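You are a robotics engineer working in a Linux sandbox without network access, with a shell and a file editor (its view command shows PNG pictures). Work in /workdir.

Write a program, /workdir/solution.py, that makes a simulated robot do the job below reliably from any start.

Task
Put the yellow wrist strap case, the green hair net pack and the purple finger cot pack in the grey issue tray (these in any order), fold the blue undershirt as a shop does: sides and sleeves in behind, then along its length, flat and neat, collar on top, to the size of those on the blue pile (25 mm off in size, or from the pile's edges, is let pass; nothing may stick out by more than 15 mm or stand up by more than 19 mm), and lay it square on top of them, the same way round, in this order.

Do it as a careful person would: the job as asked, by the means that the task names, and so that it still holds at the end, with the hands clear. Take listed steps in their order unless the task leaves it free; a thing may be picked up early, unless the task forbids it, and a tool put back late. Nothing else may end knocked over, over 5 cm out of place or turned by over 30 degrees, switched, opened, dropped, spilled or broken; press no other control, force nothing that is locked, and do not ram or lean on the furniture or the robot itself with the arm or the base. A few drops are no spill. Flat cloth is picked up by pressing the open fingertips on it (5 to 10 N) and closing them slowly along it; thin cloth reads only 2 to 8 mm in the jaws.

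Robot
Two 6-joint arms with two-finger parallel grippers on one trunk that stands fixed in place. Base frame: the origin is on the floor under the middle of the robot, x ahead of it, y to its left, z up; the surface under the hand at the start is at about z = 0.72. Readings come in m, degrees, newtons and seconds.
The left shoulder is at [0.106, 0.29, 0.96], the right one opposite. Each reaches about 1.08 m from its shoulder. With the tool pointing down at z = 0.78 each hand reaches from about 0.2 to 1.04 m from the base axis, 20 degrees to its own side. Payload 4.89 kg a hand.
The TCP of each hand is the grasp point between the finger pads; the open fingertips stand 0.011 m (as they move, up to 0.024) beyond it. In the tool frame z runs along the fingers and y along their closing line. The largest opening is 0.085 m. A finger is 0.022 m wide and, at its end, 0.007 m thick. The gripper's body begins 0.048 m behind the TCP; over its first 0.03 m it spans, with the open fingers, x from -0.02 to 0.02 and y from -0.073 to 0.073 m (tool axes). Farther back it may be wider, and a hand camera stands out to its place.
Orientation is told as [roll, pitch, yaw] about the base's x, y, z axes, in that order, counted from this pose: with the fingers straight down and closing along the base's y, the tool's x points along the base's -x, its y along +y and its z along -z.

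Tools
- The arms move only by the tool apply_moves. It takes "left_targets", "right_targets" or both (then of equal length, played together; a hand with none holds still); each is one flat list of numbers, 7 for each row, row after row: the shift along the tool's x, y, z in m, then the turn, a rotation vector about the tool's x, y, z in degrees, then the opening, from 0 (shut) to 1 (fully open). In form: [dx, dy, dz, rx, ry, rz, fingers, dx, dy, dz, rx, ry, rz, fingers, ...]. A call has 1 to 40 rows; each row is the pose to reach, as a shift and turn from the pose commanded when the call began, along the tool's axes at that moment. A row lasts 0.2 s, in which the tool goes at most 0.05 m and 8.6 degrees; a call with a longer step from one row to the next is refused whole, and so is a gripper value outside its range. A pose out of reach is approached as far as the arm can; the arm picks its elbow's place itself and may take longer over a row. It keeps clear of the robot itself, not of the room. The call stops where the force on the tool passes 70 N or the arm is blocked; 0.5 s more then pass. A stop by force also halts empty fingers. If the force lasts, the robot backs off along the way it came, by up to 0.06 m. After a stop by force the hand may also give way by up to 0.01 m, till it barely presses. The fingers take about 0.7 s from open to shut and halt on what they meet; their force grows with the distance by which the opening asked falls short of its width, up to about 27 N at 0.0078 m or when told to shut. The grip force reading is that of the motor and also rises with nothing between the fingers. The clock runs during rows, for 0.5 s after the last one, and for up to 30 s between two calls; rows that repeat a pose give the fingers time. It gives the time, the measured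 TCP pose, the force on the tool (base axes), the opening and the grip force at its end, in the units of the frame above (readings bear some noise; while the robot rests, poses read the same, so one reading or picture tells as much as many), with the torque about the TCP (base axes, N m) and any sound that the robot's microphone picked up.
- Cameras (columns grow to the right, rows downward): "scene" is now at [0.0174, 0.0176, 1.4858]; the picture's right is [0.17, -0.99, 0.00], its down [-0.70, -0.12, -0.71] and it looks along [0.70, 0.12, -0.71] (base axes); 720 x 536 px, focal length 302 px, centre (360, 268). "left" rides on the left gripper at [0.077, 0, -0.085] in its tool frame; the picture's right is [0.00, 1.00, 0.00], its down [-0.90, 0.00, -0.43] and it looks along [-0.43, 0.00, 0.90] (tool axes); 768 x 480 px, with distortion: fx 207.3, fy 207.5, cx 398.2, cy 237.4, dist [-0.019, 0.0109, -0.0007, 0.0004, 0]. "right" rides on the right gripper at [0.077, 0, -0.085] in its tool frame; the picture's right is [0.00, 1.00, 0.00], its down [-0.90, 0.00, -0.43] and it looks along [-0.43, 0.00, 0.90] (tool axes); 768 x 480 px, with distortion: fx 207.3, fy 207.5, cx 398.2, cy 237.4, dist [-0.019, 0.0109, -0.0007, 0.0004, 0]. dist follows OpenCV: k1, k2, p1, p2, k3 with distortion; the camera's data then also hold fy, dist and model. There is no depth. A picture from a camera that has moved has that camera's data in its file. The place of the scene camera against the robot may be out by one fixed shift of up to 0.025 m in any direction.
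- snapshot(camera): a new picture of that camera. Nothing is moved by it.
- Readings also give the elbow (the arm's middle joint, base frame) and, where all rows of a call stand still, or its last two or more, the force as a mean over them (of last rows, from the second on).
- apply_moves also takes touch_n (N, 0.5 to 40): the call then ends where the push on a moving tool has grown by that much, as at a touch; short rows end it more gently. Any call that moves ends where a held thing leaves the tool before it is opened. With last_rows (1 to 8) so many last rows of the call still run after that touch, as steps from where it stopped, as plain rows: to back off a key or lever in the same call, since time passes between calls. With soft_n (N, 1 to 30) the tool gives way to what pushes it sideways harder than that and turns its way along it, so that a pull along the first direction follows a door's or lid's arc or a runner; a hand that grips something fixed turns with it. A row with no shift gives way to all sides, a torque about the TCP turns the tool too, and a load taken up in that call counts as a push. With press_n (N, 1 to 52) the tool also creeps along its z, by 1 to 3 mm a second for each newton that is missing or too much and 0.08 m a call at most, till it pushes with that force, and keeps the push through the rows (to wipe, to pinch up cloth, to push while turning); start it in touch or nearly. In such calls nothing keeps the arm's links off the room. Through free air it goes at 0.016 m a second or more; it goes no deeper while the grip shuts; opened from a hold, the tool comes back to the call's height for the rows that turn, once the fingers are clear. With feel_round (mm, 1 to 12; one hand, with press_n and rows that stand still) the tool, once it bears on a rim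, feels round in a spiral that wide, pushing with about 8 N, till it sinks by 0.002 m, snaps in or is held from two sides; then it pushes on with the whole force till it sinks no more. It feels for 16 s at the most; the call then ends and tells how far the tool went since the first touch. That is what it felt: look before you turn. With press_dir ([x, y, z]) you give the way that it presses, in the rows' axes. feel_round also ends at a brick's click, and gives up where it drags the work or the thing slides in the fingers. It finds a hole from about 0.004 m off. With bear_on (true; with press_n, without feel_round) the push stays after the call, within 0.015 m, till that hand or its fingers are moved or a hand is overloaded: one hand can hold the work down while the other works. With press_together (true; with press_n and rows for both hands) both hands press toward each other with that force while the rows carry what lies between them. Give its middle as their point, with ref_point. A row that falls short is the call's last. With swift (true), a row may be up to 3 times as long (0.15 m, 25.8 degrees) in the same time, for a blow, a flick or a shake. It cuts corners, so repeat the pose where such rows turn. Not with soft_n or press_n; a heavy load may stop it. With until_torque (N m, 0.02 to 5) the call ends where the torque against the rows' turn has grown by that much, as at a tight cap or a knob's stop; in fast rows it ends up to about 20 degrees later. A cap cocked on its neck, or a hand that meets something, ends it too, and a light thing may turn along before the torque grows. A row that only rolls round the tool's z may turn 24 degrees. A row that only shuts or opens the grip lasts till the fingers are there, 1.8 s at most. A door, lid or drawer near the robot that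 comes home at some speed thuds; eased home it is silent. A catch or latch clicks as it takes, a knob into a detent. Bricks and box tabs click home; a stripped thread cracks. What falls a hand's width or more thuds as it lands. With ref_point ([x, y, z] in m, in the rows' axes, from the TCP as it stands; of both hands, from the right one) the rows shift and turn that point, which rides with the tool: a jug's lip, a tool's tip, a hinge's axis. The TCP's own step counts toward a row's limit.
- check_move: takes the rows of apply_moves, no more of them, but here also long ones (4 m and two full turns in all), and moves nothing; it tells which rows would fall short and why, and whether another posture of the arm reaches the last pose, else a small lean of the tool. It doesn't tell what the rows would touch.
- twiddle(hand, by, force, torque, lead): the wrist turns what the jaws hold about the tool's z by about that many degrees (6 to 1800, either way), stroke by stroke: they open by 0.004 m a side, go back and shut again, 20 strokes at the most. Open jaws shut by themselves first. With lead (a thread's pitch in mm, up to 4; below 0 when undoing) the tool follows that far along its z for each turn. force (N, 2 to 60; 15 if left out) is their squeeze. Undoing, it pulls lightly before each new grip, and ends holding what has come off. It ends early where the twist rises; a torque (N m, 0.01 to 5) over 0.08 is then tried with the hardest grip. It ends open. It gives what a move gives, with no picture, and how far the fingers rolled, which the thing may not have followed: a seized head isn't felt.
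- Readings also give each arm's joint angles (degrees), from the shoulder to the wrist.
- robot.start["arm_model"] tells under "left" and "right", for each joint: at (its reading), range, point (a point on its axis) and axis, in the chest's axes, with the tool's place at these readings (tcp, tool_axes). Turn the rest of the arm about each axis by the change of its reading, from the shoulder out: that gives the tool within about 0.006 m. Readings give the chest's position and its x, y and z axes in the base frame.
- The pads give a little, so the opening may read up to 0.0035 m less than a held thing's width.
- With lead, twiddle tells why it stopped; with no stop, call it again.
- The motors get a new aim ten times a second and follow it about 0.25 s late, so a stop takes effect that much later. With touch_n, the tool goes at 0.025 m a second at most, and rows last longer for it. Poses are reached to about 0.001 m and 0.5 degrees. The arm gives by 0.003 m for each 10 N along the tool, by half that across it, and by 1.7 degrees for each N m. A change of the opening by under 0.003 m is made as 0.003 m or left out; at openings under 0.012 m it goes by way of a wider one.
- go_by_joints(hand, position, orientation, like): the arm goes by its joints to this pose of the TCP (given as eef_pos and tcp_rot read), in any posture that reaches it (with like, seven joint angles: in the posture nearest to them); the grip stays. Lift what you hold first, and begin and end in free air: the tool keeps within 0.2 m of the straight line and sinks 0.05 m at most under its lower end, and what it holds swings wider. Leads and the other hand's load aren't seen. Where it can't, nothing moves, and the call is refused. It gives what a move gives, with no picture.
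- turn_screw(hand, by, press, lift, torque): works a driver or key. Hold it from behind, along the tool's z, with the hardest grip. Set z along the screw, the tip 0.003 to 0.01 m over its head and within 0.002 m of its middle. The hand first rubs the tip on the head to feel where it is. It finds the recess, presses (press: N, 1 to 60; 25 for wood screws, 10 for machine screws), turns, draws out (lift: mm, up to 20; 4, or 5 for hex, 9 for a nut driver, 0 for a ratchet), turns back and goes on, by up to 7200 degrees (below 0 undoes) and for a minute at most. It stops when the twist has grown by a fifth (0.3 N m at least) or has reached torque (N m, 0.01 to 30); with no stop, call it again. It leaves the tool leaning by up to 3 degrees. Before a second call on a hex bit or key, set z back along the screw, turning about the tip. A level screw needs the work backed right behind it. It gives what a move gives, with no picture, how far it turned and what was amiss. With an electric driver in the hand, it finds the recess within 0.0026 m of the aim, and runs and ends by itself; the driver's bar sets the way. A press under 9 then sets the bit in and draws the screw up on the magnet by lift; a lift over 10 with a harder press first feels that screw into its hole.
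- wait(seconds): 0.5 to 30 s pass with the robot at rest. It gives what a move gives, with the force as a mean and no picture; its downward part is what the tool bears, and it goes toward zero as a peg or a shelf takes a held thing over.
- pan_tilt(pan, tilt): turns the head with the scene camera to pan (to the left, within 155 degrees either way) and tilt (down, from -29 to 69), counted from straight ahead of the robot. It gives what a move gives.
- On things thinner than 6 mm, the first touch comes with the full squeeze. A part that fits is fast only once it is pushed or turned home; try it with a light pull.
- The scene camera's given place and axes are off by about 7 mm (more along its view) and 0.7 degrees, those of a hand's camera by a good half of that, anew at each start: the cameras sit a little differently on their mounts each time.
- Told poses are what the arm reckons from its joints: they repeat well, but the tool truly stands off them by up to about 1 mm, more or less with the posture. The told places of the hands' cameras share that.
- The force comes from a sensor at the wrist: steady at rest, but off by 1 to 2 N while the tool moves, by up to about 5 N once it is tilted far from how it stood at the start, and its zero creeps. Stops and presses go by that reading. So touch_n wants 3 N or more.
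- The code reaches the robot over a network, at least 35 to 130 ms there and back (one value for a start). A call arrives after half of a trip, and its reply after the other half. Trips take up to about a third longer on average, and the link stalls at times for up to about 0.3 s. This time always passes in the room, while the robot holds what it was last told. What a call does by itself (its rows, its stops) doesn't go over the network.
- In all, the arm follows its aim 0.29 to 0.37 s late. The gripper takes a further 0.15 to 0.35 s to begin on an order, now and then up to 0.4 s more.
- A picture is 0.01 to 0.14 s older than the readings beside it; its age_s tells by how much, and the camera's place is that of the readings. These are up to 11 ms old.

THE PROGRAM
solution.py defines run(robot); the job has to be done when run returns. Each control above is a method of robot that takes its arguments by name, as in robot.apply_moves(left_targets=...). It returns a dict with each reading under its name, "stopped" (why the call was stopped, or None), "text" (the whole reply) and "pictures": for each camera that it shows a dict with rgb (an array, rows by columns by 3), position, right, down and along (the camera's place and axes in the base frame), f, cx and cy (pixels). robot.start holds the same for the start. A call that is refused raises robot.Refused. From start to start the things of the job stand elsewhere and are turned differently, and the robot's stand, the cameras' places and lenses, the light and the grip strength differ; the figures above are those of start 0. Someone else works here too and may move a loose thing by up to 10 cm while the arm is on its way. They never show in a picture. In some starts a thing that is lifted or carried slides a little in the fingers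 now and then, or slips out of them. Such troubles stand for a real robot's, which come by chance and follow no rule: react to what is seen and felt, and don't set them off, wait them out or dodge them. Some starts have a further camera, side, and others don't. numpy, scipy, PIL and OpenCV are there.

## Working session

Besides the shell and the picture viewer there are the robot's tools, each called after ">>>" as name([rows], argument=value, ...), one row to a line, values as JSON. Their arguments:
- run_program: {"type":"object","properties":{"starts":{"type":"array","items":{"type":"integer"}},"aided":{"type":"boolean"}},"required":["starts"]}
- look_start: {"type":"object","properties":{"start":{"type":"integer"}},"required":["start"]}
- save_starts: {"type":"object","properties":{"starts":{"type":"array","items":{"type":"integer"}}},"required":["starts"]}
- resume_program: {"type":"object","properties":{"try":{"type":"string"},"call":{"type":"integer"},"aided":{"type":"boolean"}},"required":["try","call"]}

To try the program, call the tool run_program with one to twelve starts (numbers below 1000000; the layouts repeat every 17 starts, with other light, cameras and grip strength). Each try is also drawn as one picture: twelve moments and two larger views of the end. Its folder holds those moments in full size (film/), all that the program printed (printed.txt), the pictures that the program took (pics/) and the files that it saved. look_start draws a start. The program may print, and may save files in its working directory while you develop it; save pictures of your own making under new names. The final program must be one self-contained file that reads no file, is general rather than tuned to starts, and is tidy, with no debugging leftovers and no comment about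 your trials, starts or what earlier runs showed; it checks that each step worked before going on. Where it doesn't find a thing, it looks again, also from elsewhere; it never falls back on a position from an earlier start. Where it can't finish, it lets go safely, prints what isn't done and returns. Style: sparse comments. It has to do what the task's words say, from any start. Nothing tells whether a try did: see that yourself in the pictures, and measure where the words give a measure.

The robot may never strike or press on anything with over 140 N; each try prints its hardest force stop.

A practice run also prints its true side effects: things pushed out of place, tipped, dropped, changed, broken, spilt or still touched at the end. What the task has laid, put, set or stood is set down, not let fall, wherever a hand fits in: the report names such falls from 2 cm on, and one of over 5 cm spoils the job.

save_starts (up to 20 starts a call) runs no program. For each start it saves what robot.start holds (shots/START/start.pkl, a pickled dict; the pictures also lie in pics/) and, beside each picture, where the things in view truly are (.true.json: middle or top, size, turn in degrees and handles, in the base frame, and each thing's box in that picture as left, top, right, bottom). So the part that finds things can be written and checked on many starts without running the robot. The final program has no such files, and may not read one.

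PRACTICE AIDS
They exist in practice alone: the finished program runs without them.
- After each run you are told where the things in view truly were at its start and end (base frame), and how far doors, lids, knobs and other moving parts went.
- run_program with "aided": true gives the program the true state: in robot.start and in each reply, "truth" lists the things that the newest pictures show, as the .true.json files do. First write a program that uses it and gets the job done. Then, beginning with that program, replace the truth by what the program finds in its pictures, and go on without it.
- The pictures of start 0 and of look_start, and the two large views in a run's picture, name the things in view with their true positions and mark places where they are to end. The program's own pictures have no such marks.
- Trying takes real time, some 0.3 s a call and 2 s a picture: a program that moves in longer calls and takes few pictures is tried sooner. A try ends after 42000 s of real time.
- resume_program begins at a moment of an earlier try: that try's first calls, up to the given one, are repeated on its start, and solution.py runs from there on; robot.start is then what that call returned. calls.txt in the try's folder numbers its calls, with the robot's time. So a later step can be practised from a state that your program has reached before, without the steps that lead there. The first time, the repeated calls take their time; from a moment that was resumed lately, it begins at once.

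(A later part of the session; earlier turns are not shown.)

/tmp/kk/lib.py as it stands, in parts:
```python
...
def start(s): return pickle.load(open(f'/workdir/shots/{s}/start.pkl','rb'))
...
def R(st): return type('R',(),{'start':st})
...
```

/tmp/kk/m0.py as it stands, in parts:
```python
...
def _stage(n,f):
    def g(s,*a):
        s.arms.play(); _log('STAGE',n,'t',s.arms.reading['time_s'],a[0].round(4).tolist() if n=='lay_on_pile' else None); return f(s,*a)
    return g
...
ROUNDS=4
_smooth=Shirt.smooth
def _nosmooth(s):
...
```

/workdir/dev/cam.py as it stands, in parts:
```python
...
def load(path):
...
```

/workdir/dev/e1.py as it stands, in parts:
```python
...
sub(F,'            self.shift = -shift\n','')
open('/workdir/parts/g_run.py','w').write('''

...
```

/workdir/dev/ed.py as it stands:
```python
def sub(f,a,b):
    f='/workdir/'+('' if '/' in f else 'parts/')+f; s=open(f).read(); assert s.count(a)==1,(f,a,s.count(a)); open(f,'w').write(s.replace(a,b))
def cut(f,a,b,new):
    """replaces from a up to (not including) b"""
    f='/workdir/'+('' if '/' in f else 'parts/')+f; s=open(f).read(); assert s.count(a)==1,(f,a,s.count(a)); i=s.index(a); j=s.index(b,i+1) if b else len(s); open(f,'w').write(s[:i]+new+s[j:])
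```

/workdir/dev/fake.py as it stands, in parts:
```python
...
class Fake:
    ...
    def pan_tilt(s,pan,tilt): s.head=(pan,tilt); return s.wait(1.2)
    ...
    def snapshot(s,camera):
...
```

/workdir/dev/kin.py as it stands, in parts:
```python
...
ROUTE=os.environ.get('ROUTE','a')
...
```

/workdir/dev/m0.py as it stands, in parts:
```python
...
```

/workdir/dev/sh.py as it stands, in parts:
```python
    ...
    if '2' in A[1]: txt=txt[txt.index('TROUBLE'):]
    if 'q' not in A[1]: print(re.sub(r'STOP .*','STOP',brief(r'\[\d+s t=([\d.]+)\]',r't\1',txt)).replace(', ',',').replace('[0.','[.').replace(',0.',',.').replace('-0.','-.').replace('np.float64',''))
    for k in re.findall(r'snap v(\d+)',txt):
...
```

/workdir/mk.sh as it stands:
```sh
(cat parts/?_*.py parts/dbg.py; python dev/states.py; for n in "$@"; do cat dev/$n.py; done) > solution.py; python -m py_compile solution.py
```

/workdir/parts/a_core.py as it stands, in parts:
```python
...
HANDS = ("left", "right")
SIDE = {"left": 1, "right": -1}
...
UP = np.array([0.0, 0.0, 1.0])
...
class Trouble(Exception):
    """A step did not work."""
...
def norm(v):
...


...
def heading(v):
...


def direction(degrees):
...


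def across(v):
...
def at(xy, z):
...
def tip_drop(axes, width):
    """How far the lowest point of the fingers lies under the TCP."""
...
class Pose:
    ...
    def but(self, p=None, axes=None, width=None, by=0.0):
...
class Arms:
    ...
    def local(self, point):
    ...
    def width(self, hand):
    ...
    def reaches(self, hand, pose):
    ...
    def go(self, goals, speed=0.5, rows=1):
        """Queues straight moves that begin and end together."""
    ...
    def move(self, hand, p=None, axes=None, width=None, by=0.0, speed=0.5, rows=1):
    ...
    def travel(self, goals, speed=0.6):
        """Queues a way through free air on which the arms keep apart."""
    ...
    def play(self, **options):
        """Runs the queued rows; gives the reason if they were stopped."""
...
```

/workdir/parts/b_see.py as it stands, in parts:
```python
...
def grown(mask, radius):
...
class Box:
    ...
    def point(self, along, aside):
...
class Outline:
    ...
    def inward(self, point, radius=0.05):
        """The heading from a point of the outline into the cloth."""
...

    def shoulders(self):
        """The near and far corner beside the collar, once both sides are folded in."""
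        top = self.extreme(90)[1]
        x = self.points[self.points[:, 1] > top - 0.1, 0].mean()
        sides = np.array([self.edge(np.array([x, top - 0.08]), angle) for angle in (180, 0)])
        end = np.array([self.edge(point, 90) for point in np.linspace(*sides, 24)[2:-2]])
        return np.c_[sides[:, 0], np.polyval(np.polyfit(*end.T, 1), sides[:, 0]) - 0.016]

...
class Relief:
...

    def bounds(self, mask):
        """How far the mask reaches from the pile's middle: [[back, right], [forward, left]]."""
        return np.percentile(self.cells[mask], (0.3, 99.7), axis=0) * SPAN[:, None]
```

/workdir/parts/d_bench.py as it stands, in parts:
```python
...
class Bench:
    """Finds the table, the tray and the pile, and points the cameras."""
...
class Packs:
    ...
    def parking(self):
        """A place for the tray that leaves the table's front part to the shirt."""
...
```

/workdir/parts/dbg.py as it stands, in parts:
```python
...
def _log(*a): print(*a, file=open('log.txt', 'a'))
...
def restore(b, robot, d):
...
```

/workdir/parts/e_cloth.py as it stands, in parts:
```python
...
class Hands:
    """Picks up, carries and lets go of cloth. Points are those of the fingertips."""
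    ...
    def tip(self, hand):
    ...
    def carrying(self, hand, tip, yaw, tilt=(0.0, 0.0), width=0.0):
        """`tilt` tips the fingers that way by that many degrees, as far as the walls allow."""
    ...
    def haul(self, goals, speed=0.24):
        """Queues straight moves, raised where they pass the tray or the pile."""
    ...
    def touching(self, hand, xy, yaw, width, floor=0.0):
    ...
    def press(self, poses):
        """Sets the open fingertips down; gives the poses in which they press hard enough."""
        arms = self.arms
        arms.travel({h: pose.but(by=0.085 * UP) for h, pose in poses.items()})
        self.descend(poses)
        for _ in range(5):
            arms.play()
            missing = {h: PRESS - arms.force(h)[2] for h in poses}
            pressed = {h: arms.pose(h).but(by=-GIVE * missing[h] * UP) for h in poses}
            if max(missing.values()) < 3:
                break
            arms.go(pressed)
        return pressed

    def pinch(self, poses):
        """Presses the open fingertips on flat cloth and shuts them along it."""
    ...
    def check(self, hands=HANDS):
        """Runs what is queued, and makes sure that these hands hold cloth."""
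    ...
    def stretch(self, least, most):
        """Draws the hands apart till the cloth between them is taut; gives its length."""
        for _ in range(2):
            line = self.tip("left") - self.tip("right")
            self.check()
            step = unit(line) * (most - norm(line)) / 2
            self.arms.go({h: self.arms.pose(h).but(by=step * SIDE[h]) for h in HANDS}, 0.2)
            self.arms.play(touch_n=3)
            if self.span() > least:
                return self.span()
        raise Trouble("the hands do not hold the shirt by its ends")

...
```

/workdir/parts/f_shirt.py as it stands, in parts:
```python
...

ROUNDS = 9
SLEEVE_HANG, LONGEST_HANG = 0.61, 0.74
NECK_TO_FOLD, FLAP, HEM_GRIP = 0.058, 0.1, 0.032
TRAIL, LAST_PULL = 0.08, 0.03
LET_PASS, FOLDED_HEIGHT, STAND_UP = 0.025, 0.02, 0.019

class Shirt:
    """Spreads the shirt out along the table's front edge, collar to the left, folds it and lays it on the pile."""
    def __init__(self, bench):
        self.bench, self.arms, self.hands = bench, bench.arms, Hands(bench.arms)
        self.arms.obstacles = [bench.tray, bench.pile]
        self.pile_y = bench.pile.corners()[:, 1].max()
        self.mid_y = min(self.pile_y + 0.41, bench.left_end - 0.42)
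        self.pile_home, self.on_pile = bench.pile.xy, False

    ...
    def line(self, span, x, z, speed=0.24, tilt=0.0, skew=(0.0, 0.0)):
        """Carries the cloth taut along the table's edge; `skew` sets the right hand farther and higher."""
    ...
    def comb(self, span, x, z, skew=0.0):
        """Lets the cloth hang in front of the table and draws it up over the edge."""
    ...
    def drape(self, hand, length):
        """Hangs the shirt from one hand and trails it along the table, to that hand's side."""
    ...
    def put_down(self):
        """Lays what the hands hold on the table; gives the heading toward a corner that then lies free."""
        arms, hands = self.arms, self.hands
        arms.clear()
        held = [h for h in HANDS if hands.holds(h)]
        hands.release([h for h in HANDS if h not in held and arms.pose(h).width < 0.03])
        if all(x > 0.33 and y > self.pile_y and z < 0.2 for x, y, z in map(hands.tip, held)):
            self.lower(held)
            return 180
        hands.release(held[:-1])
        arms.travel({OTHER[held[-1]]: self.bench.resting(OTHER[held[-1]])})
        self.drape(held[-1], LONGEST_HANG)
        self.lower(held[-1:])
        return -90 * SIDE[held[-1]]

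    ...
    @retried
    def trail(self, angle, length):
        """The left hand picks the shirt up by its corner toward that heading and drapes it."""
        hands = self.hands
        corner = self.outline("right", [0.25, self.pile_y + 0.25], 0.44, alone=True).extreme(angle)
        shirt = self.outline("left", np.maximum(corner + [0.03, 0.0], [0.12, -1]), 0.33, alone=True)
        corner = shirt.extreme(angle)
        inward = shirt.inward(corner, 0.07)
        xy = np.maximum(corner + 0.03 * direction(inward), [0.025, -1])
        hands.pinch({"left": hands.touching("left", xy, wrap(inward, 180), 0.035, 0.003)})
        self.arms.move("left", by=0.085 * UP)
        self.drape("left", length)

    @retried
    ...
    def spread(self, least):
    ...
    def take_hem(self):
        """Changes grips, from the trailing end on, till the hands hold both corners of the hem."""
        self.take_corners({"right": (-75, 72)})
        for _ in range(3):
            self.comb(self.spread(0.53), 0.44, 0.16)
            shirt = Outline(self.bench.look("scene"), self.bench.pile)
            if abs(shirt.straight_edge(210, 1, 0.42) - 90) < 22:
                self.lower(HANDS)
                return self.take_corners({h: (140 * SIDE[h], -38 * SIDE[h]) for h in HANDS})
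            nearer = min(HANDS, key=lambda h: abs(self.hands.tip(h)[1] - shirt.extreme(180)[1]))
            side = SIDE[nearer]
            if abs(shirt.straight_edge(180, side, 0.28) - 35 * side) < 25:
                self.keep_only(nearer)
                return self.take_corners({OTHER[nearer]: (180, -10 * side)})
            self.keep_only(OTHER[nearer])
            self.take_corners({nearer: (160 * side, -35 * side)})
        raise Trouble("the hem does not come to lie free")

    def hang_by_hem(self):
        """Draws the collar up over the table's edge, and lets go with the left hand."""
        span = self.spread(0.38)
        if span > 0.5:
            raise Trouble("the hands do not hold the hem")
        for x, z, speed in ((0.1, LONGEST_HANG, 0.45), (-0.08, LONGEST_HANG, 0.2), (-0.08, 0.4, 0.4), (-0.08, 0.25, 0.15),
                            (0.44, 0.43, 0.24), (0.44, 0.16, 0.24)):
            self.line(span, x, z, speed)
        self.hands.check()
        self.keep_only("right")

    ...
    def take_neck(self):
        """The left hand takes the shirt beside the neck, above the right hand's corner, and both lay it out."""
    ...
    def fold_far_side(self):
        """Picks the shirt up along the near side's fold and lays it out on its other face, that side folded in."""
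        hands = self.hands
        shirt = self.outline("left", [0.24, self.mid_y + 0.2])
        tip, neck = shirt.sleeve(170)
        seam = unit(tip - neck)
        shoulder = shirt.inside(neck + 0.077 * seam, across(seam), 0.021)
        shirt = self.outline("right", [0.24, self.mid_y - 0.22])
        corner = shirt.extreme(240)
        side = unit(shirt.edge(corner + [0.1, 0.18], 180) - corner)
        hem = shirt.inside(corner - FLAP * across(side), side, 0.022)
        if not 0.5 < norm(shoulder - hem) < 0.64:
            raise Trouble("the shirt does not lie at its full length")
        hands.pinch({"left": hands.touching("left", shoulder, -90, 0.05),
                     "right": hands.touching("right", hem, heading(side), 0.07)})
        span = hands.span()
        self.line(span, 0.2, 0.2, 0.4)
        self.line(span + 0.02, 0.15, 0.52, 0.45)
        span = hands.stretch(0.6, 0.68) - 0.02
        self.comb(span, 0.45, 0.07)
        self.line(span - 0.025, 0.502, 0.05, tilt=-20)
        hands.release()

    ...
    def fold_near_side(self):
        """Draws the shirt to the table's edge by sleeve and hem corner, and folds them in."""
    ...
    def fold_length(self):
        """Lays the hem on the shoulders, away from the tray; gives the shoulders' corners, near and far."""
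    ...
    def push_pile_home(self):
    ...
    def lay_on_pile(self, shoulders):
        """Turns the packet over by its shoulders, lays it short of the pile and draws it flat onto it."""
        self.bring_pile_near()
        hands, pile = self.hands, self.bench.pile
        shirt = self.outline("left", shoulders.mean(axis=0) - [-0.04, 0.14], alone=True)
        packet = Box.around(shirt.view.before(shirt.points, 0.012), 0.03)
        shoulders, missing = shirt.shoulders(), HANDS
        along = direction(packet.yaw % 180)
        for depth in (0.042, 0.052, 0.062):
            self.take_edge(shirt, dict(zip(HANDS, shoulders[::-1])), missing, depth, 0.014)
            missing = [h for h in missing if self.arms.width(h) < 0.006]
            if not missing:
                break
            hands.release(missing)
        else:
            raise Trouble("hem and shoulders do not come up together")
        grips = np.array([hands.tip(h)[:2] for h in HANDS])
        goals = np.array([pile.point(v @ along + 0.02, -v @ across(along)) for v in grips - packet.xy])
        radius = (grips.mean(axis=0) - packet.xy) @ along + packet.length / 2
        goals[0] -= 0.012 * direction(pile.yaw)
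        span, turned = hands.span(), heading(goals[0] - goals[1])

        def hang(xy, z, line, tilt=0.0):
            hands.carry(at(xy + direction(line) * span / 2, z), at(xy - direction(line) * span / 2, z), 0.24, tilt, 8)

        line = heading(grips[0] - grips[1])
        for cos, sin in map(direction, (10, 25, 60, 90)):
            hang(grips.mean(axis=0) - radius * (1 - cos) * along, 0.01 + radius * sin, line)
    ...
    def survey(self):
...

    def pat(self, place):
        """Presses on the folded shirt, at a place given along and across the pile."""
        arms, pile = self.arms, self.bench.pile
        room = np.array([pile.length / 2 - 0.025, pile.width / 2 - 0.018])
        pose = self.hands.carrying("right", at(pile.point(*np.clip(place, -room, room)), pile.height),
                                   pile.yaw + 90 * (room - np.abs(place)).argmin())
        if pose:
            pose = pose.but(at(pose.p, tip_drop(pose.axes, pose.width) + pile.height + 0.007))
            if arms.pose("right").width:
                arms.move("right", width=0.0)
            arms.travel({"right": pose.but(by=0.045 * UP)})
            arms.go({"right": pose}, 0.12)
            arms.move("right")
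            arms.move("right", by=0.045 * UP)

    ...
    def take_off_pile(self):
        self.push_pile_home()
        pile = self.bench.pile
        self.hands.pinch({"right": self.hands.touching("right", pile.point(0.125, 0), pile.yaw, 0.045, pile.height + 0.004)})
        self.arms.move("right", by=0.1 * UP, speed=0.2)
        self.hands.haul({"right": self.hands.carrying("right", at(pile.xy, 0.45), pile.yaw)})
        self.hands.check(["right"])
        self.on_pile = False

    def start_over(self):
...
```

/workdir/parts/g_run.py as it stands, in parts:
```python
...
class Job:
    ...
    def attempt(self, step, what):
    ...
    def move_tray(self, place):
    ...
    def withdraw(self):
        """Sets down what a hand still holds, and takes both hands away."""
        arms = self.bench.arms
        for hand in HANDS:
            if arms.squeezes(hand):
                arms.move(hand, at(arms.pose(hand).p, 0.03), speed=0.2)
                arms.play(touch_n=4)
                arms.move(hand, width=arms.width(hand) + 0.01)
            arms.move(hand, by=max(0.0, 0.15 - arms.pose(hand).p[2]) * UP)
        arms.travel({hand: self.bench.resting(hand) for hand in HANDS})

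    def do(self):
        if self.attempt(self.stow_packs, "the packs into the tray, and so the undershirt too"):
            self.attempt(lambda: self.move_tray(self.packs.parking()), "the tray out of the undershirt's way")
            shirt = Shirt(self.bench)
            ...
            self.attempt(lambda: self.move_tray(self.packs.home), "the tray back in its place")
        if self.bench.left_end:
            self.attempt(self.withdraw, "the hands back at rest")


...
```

View /workdir/v/a.png

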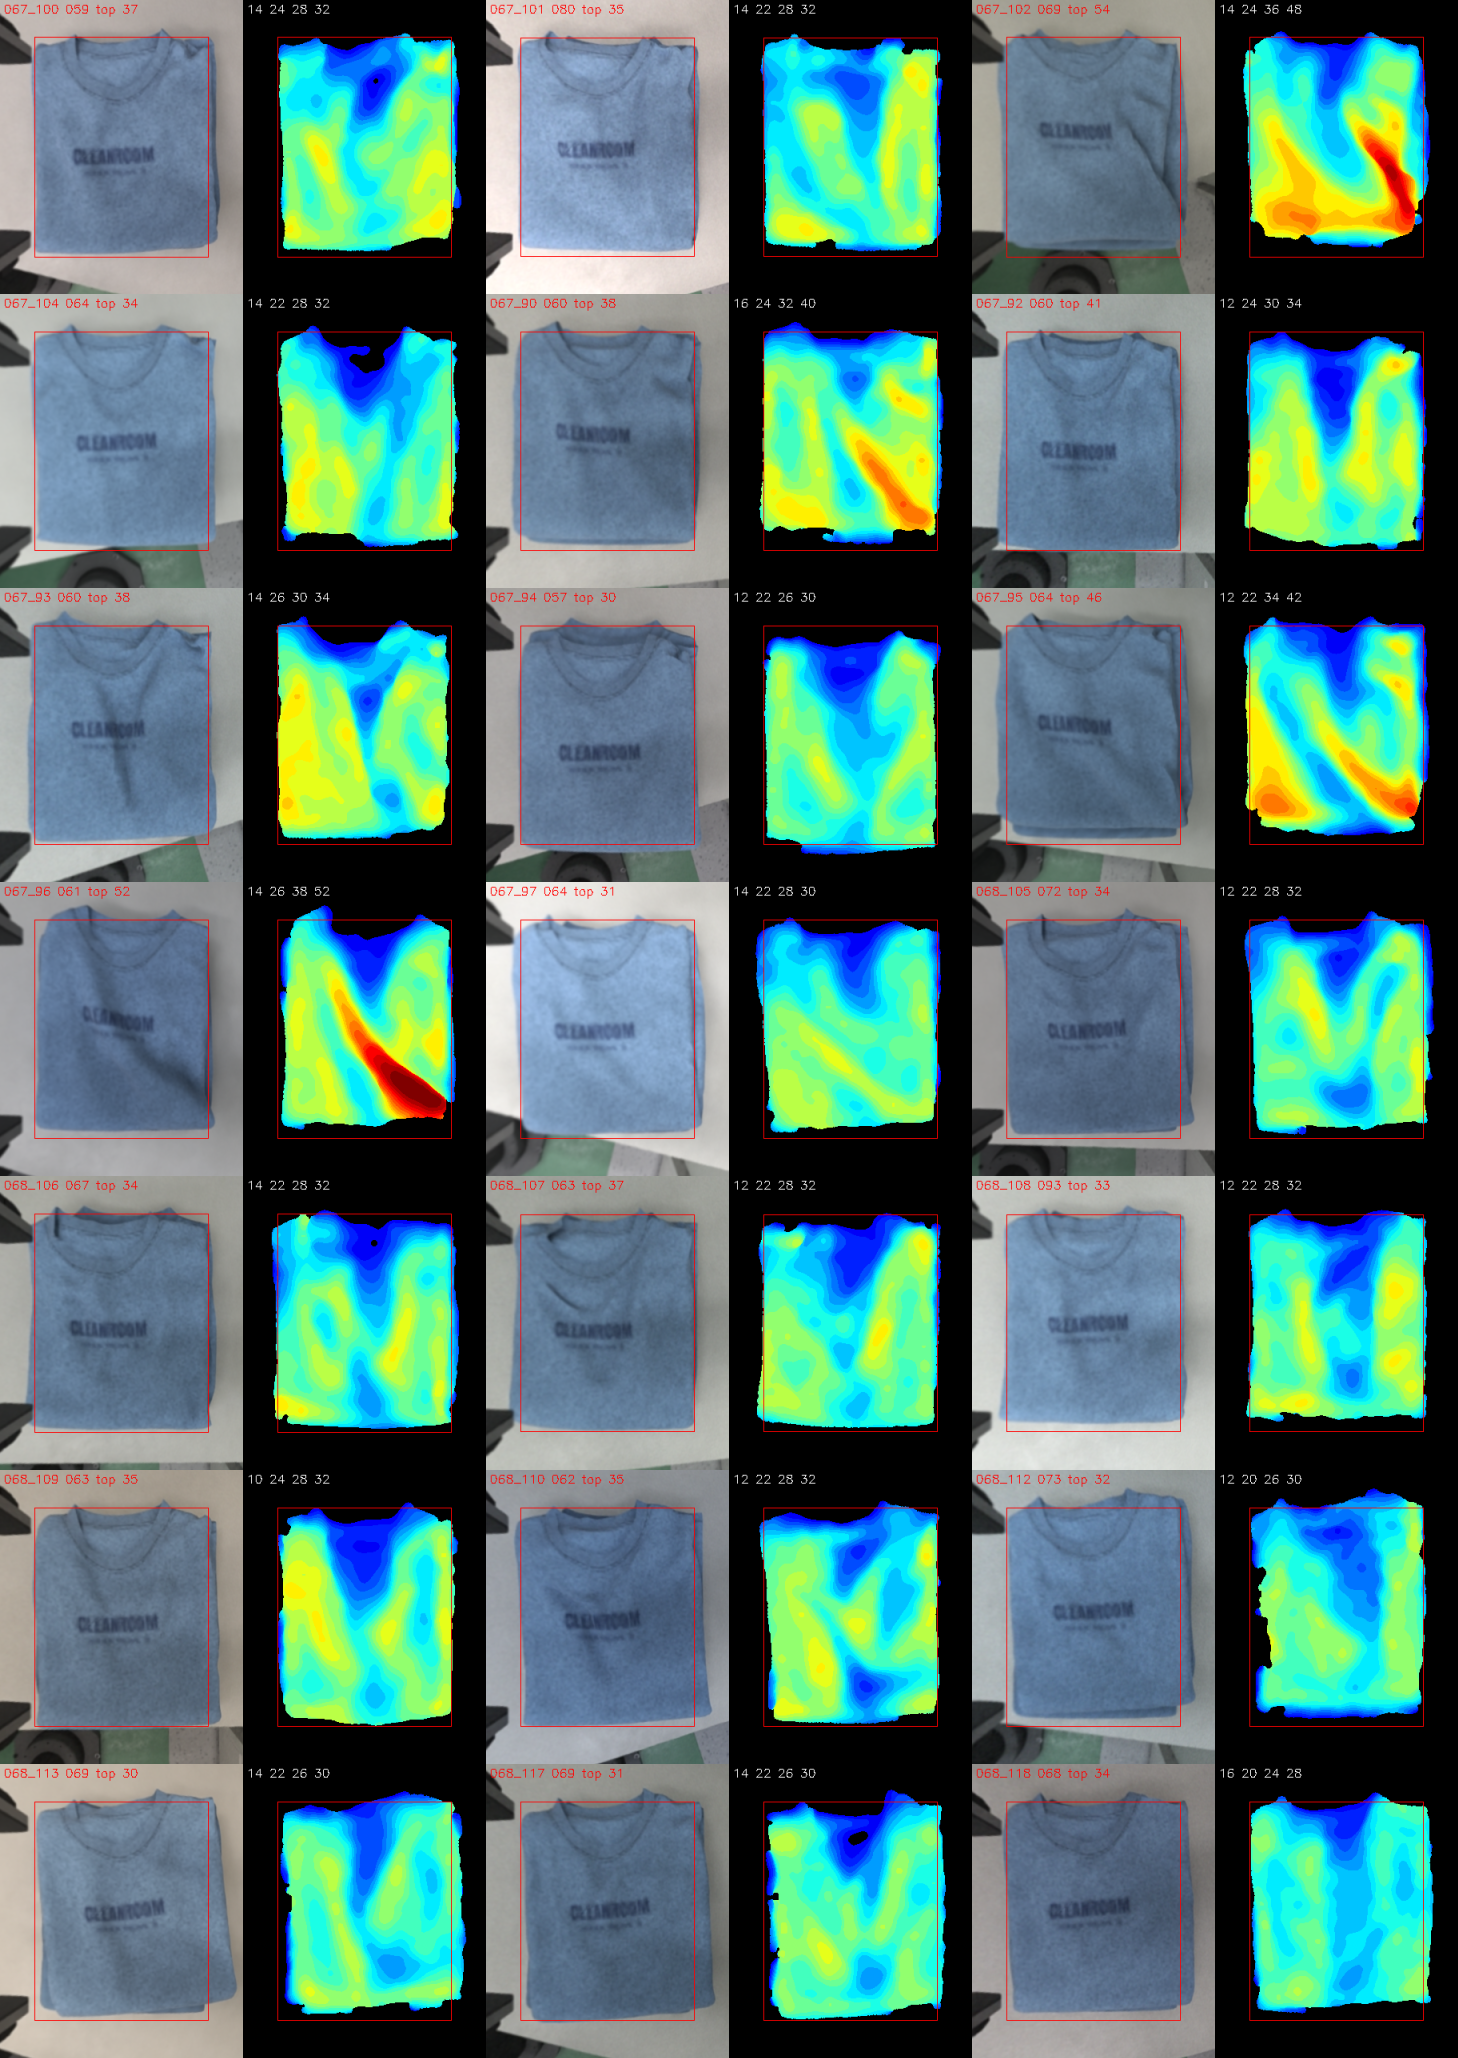

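```bash
cd /workdir/dev && cat > x5.py <<'E'
from ed import *
F='f_shirt.py'
sub(F,'ROUNDS = 9','ROUNDS = 12')
sub(F,'NECK_TO_FOLD, FLAP, HEM_GRIP = 0.058, 0.1, 0.032','NECK_TO_FOLD, FLAP, HEM_GRIP, SHOULDER_GRIP = 0.058, 0.1, 0.046, 0.052')
sub(F,'LET_PASS, FOLDED_HEIGHT, STAND_UP = 0.025, 0.02, 0.019','LET_PASS, FOLDED_HEIGHT, STAND_UP, DOUBT = 0.025, 0.02, 0.019, 0.004')
sub(F,'''        if all(x > 0.33 and y''','''        if len(held) != 1 and all(x > 0.33 and y''')
sub(F,'''    def trail(self, angle, length):
        """The left hand picks the shirt up by its corner toward that heading and drapes it."""''','''    def pick_up(self, angle):
        """The left hand picks the shirt up by its corner toward that heading."""''')
sub(F,'''        self.arms.move("left", by=0.085 * UP)
        self.drape("left", length)
''','''        self.arms.move("left", by=0.085 * UP)
''')
sub(F,'''        for _ in range(3):
            self.comb(self.spread(0.53)''','''        for _ in range(5):
            self.comb(self.spread(0.53)''')
sub(F,'if span > 0.5:','if span > 0.52:')
sub(F,'''        span = hands.stretch(0.6, 0.68) - 0.02
        self.comb(span, 0.45, 0.07)
        self.line(span - 0.025, 0.502''','''        span = hands.stretch(0.58, 0.68)
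        if span < 0.612:
            raise Trouble("the hem is rolled up")
        self.comb(span - 0.02, 0.45, 0.07)
        self.line(span - 0.045, 0.502''')
sub(F,'for depth in (0.042, 0.052, 0.062):','for depth in SHOULDER_GRIP + np.array([0.0, 0.008, 0.016]):')
sub(F,'pile.point(v @ along + 0.02, -v @ across(along))','pile.point(v @ along + 0.015, 0.003 - v @ across(along))')
sub(F,'goals[0] -= 0.012 * direction(pile.yaw)','goals[0] -= 0.004 * direction(pile.yaw)')
cut(F,'    def pat(self, place):',None,'''    def pat(self, place, spin):
        """Presses on the folded shirt, at a place given along and across the pile."""
        arms, pile = self.arms, self.bench.pile
        for yaw in pile.yaw + np.array([spin, 90 - spin]):
            pose = self.hands.carrying("right", at(pile.point(*place), pile.height + 0.03), yaw)
            pose = pose and pose.but(at(pose.p, tip_drop(pose.axes, pose.width) + pile.height + 0.005))
            if pose and all(arms.reaches("right", pose.but(by=z * UP)) for z in (0, 0.047)):
                if arms.pose("right").width:
                    arms.move("right", width=0.0)
                arms.travel({"right": pose.but(by=0.047 * UP)})
                arms.go({"right": pose}, 0.12)
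                arms.move("right")
                return arms.move("right", by=0.047 * UP)

    def smooth(self):
        """Pats down what stands up, and the shoulders where they were held."""
        relief = self.survey()
        shoulders = relief.shoulders()
        for limit in (0.029, 0.031, 0.035):
            lumps = sorted(relief.lumps(limit)[:6], key=heading)
            if not lumps + shoulders:
                break
            for place in lumps:
                self.pat(place, 90 * (abs(place[1]) + 0.028 > abs(place[0])))
            for place in shoulders:
                self.pat(place, 90)
            relief, shoulders = self.survey(), []
        return relief

    def inspect(self, relief, doubt):
        """Measures the shirt against the pile; `doubt` is taken off what is let pass."""
        half = np.array([self.bench.pile.length, self.bench.pile.width]) / 2
        edges = relief.bounds(relief.cloth) - half
        edges[0, 0] += FOLDED_HEIGHT / 4  # the fold bulges out beyond the top face
        if not relief.printed:
            raise Trouble("the collar is not on top")
        if np.abs(edges.sum(axis=0)).max() > LET_PASS - doubt:
            raise Trouble("the folded shirt is not of the pile's size")
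        if np.abs(edges).max() > LET_PASS - doubt or (relief.bounds(relief.silhouette) - half).max() > LET_PASS:
            raise Trouble("the folded shirt does not match the pile's edges")
        if relief.lumps(FOLDED_HEIGHT + STAND_UP - doubt):
            raise Trouble("the folded shirt does not lie flat")

    @retried
    def take_off_pile(self):
        hands, pile, relief = self.hands, self.bench.pile, self.survey()
        place = min(relief.cells[~grown(~relief.cloth, 14)][::9], key=lambda cell: norm(cell - [0.125, 0]))
        hands.pinch({"right": hands.touching("right", pile.point(*place), pile.yaw, 0.045, pile.height + 0.004)})
        self.on_pile = False
        self.arms.move("right", by=0.1 * UP, speed=0.2)
        hands.haul({"right": hands.carrying("right", at(pile.xy, 0.45), pile.yaw)})
        hands.check(["right"])

    def pick_up_again(self):
        """Sets the shirt down and picks it up anew, from the table or else from the pile."""
        for angle in (self.put_down(), 90):
            with contextlib.suppress(Trouble):
                self.push_pile_home()
            with contextlib.suppress(Trouble):
                if not self.on_pile:
                    return self.pick_up(angle)
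        self.on_pile = False
        self.take_off_pile()
        self.pick_up(self.put_down())

    def check_reach(self):
        """The shirt is straightened over the table's edge, so both hands have to reach before it and well behind it."""
        for hand, x in itertools.product(HANDS, (-0.08, 0.45)):
            if not self.hands.carrying(hand, [x, self.mid_y + 0.3 * SIDE[hand], 0.08], 0):
                raise Trouble(f"the {hand} hand does not reach far enough to spread it out")

    def fold_and_lay(self):
        self.bench.robot.pan_tilt(pan=0, tilt=35)
        self.arms.obstacles, failure = [self.bench.tray, self.bench.pile], None
        for count in range(ROUNDS):
            try:
                if failure:
                    print(f"Starting the shirt over: {failure}.")
                    self.pick_up_again()
                else:
                    self.pick_up(120)
                self.drape("left", LONGEST_HANG if failure else SLEEVE_HANG)
                self.take_hem()
                self.hang_by_hem()
                self.take_neck()
                self.fold_far_side()
                self.fold_near_side()
                self.lay_on_pile(self.fold_length())
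                return self.inspect(self.smooth(), DOUBT * (count < ROUNDS / 2))
            except Trouble as trouble:
                failure = trouble
        raise failure
''')
sub(F,'''        self.on_pile = False
        self.arms.move("right", by=0.1 * UP, speed=0.2)''','''        self.arms.move("right", by=0.1 * UP, speed=0.2)''')
sub(F,'''        self.arms.obstacles = [bench.tray, bench.pile]
''','')
sub('b_see.py','''    def bounds(self, mask):''','''    def shoulders(self):
        """Places along the top edge, from both its corners inward."""
        cells = self.cells[self.cloth]
        return [cells[(cells @ [1, 1.5 * side]).argmax()] + [depth / 4 - 0.006, -side * depth]
                for side in SPAN for depth in (0.006, 0.028, 0.05)]

    def bounds(self, mask):''')
sub('e_cloth.py','''            self.arms.play(touch_n=3)
''','''            self.arms.play(touch_n=3)
            self.check()
''')
E
python x5.py; cat kin.py states.py seq.py; grep -n "trail" *.py *.sh | cut -c1-120 | head -20
```

```text
"""kin.py [layouts] [first stage]: the shirt's moves on a kinematic dummy with recorded outlines"""
from lib import *
import os,copy,traceback
LAY=pickle.load(open('layouts.pkl','rb')); TD=TOOL_DOWN
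class Dummy:
    def __init__(s,st): s.start=s.l=dict(st,stopped=None)
    def apply_moves(s,**kw):
        l=dict(s.l)
        for h in HANDS:
            if h+'_targets' in kw:
                q=np.array(kw[h+'_targets'][-7:]); n=len(kw[h+'_targets'])//7; A=Rotation.from_euler('xyz',l[h+'_tcp_rot'],degrees=True).as_matrix()@TD
                if 'touch_n' in kw: q[:3]*=0.2 if globals().get('n')=='hang_by_hem' else 0.6
                l[h+'_eef_pos']=l[h+'_eef_pos']+A@q[:3]; l[h+'_tcp_rot']=Rotation.from_matrix(A@Rotation.from_rotvec(q[3:6],degrees=True).as_matrix()@TD).as_euler('xyz',degrees=True)
                l[h+'_gripper_width']=round(max(q[6]*0.085,0.009),4); l[h+'_wrist_force']=np.array([0,0,8.])
        l['time_s']=round(l['time_s']+0.5+0.2*n,1); s.l=l; return l
REC={}; ERR={}
ROUTE=os.environ.get('ROUTE','a')
def diag(S,name):
    S.nd=getattr(S,'nd',0)+(name=='scene'); k=('065_86',36) if S.nd==0 else {'a':('065_86',37,38),'b':('065_80',42,44),'c':('065_86',54,55),'d':('065_78',42,43),'e':('065_76',55,57)}[ROUTE[S.nd-1]]
    k=(k[0],k[1] if name=='scene' else k[-1])
    return moved(k,[0,S.mid_y-rec(k)[2]])
def rec(k):
    if k not in REC: c=getcam(k if isinstance(k,tuple) else ('038_18',k)); REC[k]=View(c),c.b.pile,Shirt(c.b).mid_y
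    return REC[k]
def moved(k,d,cut=None):
    v,p,_=rec(k); v=copy.copy(v)
    if cut is not None: v.cool=np.where(v.grid[...,1]<cut,0,v.cool)
    v.cool=np.where(v.covered_by(p,0.02),0,v.cool); d=np.float32(d); v.grid=v.grid+d; v.corner=v.corner+d; v.eye=v.eye+at(d,0); return v
exec(open('m0.py').read().split('def chain')[0])
if __name__=='__main__':
  for s in eval(sys.argv[1]) if sys.argv[1:] else [*range(13),15,16]:
    d=LAY[s]; b=restore(Bench.__new__(Bench),Dummy(start(s)),d); a=b.arms; b.tray=Packs(b).parking(); a.travel({h:b.resting(h) for h in HANDS}); a.play(); S=Shirt(b); out=[]; open('log.txt','w')
    def look(name,**w):
        dy=[0,S.mid_y-0.011]; r=name=='right'
        if 'shift' in sys._getframe(1).f_locals: S.shift=-max(0,sys._getframe(1).f_locals['shift'])
        return {'trail':lambda:moved(22,d['heap']-LAY[1]['heap']),'take_hem':lambda:diag(S,name),'take_neck':lambda:moved(('066_85',41),[0,S.mid_y-rec(('066_85',41))[2]+float(os.environ.get('DY',0))]),'fold_far_side':lambda:moved(26+r,dy),'fold_near_side':lambda:moved(28+r,dy),'fold_length':lambda:moved(30+r,[0,dy[1]+getattr(S,'shift',0)]),'lay_on_pile':lambda:moved(30,[0,dy[1]+getattr(S,'shift',0)],0.015)}[n]()
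    b.look=look; b.measure_pile=lambda:None; arg=None; t0=time.time()
    for n in STAGES[STAGES.index((sys.argv+['trail']*2)[2] if len(sys.argv)>2 else 'trail'):int(os.environ.get('LAST',-1))]:
        try: arg=getattr(S,n)(*([120,0.61 if ROUTE=='a' else 0.74] if n=='trail' else [] if arg is None else [arg])); a.play()
        except Trouble as e:
            out.append((n,[f'{q.name}:{q.lineno-OFF}' if q.name in STAGES else q.name for OFF in [sum(len(open(f).readlines()) for f in sorted(glob.glob('/workdir/parts/[a-e]_*.py')))] for q in traceback.extract_tb(e.__traceback__)[1:4]],str(e)[:45],open('log.txt').read().split('] ',1)[-1].replace('array','').replace(' ','').strip())); open('log.txt','w')
            if n in('fold_length','lay_on_pile'): break
            b.robot.l=dict(start(s),stopped=None); a.reading=b.robot.l; a.queue={h:[] for h in HANDS}; a.set_frame(a.origin,a.frame)
    for o in out: ERR.setdefault(str(o[1:3]),[o[3][:170]]).append(s)
  for k,v in ERR.items(): print(ROUTE,k,*v)
import glob,os,re
want=re.search(r'RUNS=(.*)',open('/workdir/dev/m2.py').read()); S={}
for r,ts in (eval(want.group(1)) if want else {}).items():
    for l in open('/workdir/runs/'+r.replace('_','_start')+'/log.txt'):
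        if l.startswith('STATE'): S.update({t:eval(l[6:]) for t in ts})
print('STATES =',S)
"""seq.py batch: stages, holds and troubles"""
from lib import *
import re
NM=['H','H','S','S','N']; AB=dict(trail='\n  T',take_hem='',hang_by_hem='HH',take_neck='NK',fold_far_side='FAR',fold_near_side='NEAR',fold_length='LEN',lay_on_pile='LAY',smooth='SM',put_down='PD',take_off_pile='OFF')
for d in sorted(glob.glob(f'/workdir/runs/{sys.argv[1]}_*'),key=lambda d:int(d.split('start')[1])):
    out=[d.split('start')[1]]; st=None
    for l in open(d+'/log.txt'):
        if l.startswith('STAGE'): st=l.split()[1]; out.append(AB.get(st,st))
        if l.startswith(('INJECT','FAIL')): out.append(l.strip()[:200])
        if l.startswith('TROUBLE') and 'Missed' not in l: out.append('!'+re.sub(r' \S+:\d+','',l[16:].strip())+'@'+re.findall(r'(\S+):\d+',l)[-2])
        m=re.match(r'  snap v(\d+) scene',l)
        if m and st in('take_hem','hang_by_hem'):
            c=getcam(f'{d}/v{m.group(1)}.pkl'); a=c.b.arms; E=[np.linalg.norm(c.keys-q.p-0.02*q.axes[:,2],axis=1) for q in map(a.measured,HANDS) if len(c.keys)]
            out.append('-'.join('%s%d'%(NM[e.argmin()],e.min()*100) for e in E))
    print(*out,l[:24].strip())
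cl.py:6:    for k in re.findall(r'snap v(\d+) scene',open(d+'/log.txt').read().split('STAGE trail',1)[-1] if 'STAGE trai
cu.py:1:"""cu.py run:snap ...: close view of the collar end on the pile (or on the table with a trailing t)"""
e1.py:87:cut(F,'    def trail(','    def take_neck','''    def drape(self, hand):
e1.py:88:        """Hangs the shirt from one hand and trails it along the table, to that hand's side."""
e1.py:115:    def trail(self, angle=120):
e1.py:116:        """Lifts the shirt by its corner toward that heading and trails it to the left."""
e1.py:128:        """Adds the trailing hem corner to the sleeve in the left hand, and spreads the shirt between the two.
e1.py:202:        self.trail({"right": 90, "left": -90, None: -130}[hand])
e1.py:205:            self.trail(-90)
e1.py:216:                    self.trail()
e2.py:14:        i=e.trail('right',0.1); c=e.look()
e2.py:18:        j=e.trail('left',-0.15); c=e.look()
e_common.py:25:    def trail(s,h,y0,top=1.5):
hm.py:1:"""hm.py runs: trailing end and spread hem"""
kin.py:36:        return {'trail':lambda:moved(22,d['heap']-LAY[1]['heap']),'take_hem':lambda:diag(S,name),'take_neck':l
kin.py:38:    for n in STAGES[STAGES.index((sys.argv+['trail']*2)[2] if len(sys.argv)>2 else 'trail'):int(os.environ.get
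kin.py:39:        try: arg=getattr(S,n)(*([120,0.61 if ROUTE=='a' else 0.74] if n=='trail' else [] if arg is None else [
m0.py:1:STAGES=['trail','take_hem','hang_by_hem','take_neck','fold_far_side','fold_near_side','fold_length','lay_on_pile
rd.py:6:  rounds=open(rundir(r)+'/log.txt').read().split('STAGE trail')[1:]
rd.py:8:    st='trail'; n=0
```

```bash
cd /workdir/dev && cat > x5.py <<'E'
from ed import *
G='g_run.py'
sub(G,'''                arms.move(hand, at(arms.pose(hand).p, 0.03), speed=0.2)
                arms.play(touch_n=4)
                arms.move(hand, width=arms.width(hand) + 0.01)
''','''                with contextlib.suppress(Trouble):
                    arms.move(hand, at(arms.pose(hand).p, 0.03), speed=0.2)
                    arms.play(touch_n=4)
                arms.move(hand, width=arms.width(hand) + 0.01)
                arms.play()
        for hand in HANDS:
''')
cut(G,'    def do(self):','''        if self.bench.left_end:''','''    def do_shirt(self):
        shirt, what = Shirt(self.bench), "the undershirt folded and laid on the pile"
        if not self.attempt(shirt.check_reach, what):
            return
        self.attempt(lambda: self.move_tray(self.packs.parking()), "the tray out of the undershirt's way")
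        if not self.attempt(shirt.fold_and_lay, what):
            self.attempt(shirt.put_down, "the undershirt back on the table")
        self.attempt(shirt.push_pile_home, "the pile back in its place")
        self.attempt(lambda: self.move_tray(self.packs.home), "the tray back in its place")

    def do(self):
        if self.attempt(self.stow_packs, "the packs into the tray, and so the undershirt too"):
            self.do_shirt()
''')
sub('dev/m0.py',"STAGES=['trail',","STAGES=['pick_up',")
sub('dev/m0.py',"_log('STAGE',n,","_log('STAGE',n.replace('pick_up','trail'),")
cut('dev/m0.py','_smooth=Shirt.smooth',None,'')
sub('dev/kin.py',"{'trail':","{'pick_up':")
sub('dev/kin.py',"[120,0.61 if ROUTE=='a' else 0.74] if n=='trail' else [] if arg is None else [arg])); a.play()","[120] if n=='pick_up' else [] if arg is None else [arg])); n=='pick_up' and S.drape('left',0.61 if ROUTE=='a' else 0.74); a.play()")
sub('dev/kin.py',"S=Shirt(b); out=[]","S=Shirt(b); a.obstacles=[b.tray,b.pile]; out=[]")
E
python x5.py; cat > x6.py <<'E'
from lib import *
LAY=pickle.load(open('layouts.pkl','rb'))
for s in range(17):
    b=restore(Bench.__new__(Bench),R(start(s)),LAY[s]); S=Shirt(b)
    try: S.check_reach(); e=''
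    except Trouble as t: e=t
    print(s,[np.round(b.arms.base[h][:2],2).tolist() for h in HANDS],round(S.mid_y,2),[(lambda v:(round(min(v),2),round(max(v),2)))([x for x in np.arange(-0.2,0.7,0.02) if S.hands.carrying(h,[x,S.mid_y+0.3*SIDE[h],0.08],0)]) for h in HANDS],e)
E
python x6.py | sed 's/np.float64//g'; ROUTE=a python kin.py
```

```text
0 [[-0.49, 0.42], [-0.5, -0.42]] 0.08 [((-0.2), (0.58)), ((-0.2), (0.56))] 
1 [[-0.44, 0.42], [-0.44, -0.42]] 0.04 [((-0.2), (0.62)), ((-0.2), (0.62))] 
2 [[-0.5, 0.42], [-0.49, -0.42]] 0.18 [((-0.2), (0.54)), ((-0.2), (0.54))] 
3 [[-0.44, 0.42], [-0.45, -0.42]] -0.02 [((-0.2), (0.62)), ((-0.2), (0.62))] 
4 [[-0.4, 0.42], [-0.4, -0.42]] 0.05 [((-0.2), (0.66)), ((-0.2), (0.66))] 
5 [[-0.4, 0.42], [-0.4, -0.42]] 0.18 [((-0.2), (0.64)), ((-0.2), (0.62))] 
6 [[-0.4, 0.42], [-0.4, -0.42]] 0.14 [((-0.2), (0.68)), ((-0.2), (0.64))] 
7 [[-0.45, 0.42], [-0.45, -0.42]] 0.08 [((-0.2), (0.62)), ((-0.2), (0.6))] 
8 [[-0.4, 0.42], [-0.4, -0.42]] 0.14 [((-0.2), (0.68)), ((-0.2), (0.64))] 
9 [[-0.44, 0.42], [-0.45, -0.42]] 0.13 [((-0.2), (0.6)), ((-0.2), (0.6))] 
10 [[-0.4, 0.42], [-0.4, -0.42]] 0.01 [((-0.2), (0.66)), ((-0.2), (0.66))] 
11 [[-0.4, 0.42], [-0.4, -0.42]] 0.15 [((-0.2), (0.66)), ((-0.2), (0.64))] 
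12 [[-0.44, 0.42], [-0.45, -0.42]] 0.02 [((-0.2), (0.62)), ((-0.2), (0.62))] 
13 [[-0.72, 0.34], [-0.12, -0.25]] -0.01 [((-0.2), (0.36)), ((0.02), (0.68))] the left hand does not reach far enough to spread it out
14 [[-0.82, 0.34], [-0.22, -0.25]] -0.01 [((-0.2), (0.26)), ((-0.08), (0.68))] the left hand does not reach far enough to spread it out
15 [[-0.4, 0.42], [-0.4, -0.42]] 0.19 [((-0.2), (0.68)), ((-0.2), (0.62))] 
16 [[-0.4, 0.42], [-0.4, -0.42]] 0.23 [((-0.2), (0.66)), ((-0.2), (0.62))] Traceback (most recent call last):
  File "/workdir/dev/kin.py", line 38, in <module>
    for n in STAGES[STAGES.index((sys.argv+['trail']*2)[2] if len(sys.argv)>2 else 'trail'):int(os.environ.get('LAST',-1))]:
                    ~~~~~~~~~~~~^^^^^^^^^^^^^^^^^^^^^^^^^^^^^^^^^^^^^^^^^^^^^^^^^^^^^^^^^^^
ValueError: 'trail' is not in list
```

```bash
cd /workdir/dev && sed -i "s/'trail'/'pick_up'/g" kin.py && ROUTE=a python kin.py; cat > m3.py <<'E'

def _peek(b,tag):
    b.arms.play(); t=[t for t in b.robot.r.snapshot(camera='right').get('truth') or [] if t['name']=='blue undershirt']; p=b.pile
    if t: _log('PEEK',tag,sorted((((b.arms.local(t[0]['corners'])[:,:2]-p.xy)@np.array([direction(p.yaw),direction(p.yaw+90)]).T)*1000).round().astype(int).tolist(),key=heading),[round(q[2]-.779,3) for q in t[0]['corners']])
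_rel=Hands.release
def _prel(s,*a):
    if __import__('sys')._getframe(1).f_code.co_name=='lay_on_pile' and s.tip('left')[2]>0.06: _peek(s.arms.robot.bench,'laid')
    return _rel(s,*a)
Hands.release=_prel
_wo=Hands.wipe_off
def _pwo(s,hands,way):
    if len(hands)==1: _peek(s.arms.robot.bench,'pulled')
    return _wo(s,hands,way)
Hands.wipe_off=_pwo
_fal2=Shirt.fold_and_lay
def _variant(s):
    global HEM_GRIP, SHOULDER_GRIP
    HEM_GRIP, SHOULDER_GRIP = [(0.044,0.05),(0.054,0.06)][int(np.sum(s.bench.robot.start['pictures']['scene']['rgb']))%2]
    _log('VARIANT',HEM_GRIP); return _fal2(s)
Shirt.fold_and_lay=_variant
ROUNDS=3
E
cd .. && sh mk.sh m0 m1 m3
```

```text
(no output)
```

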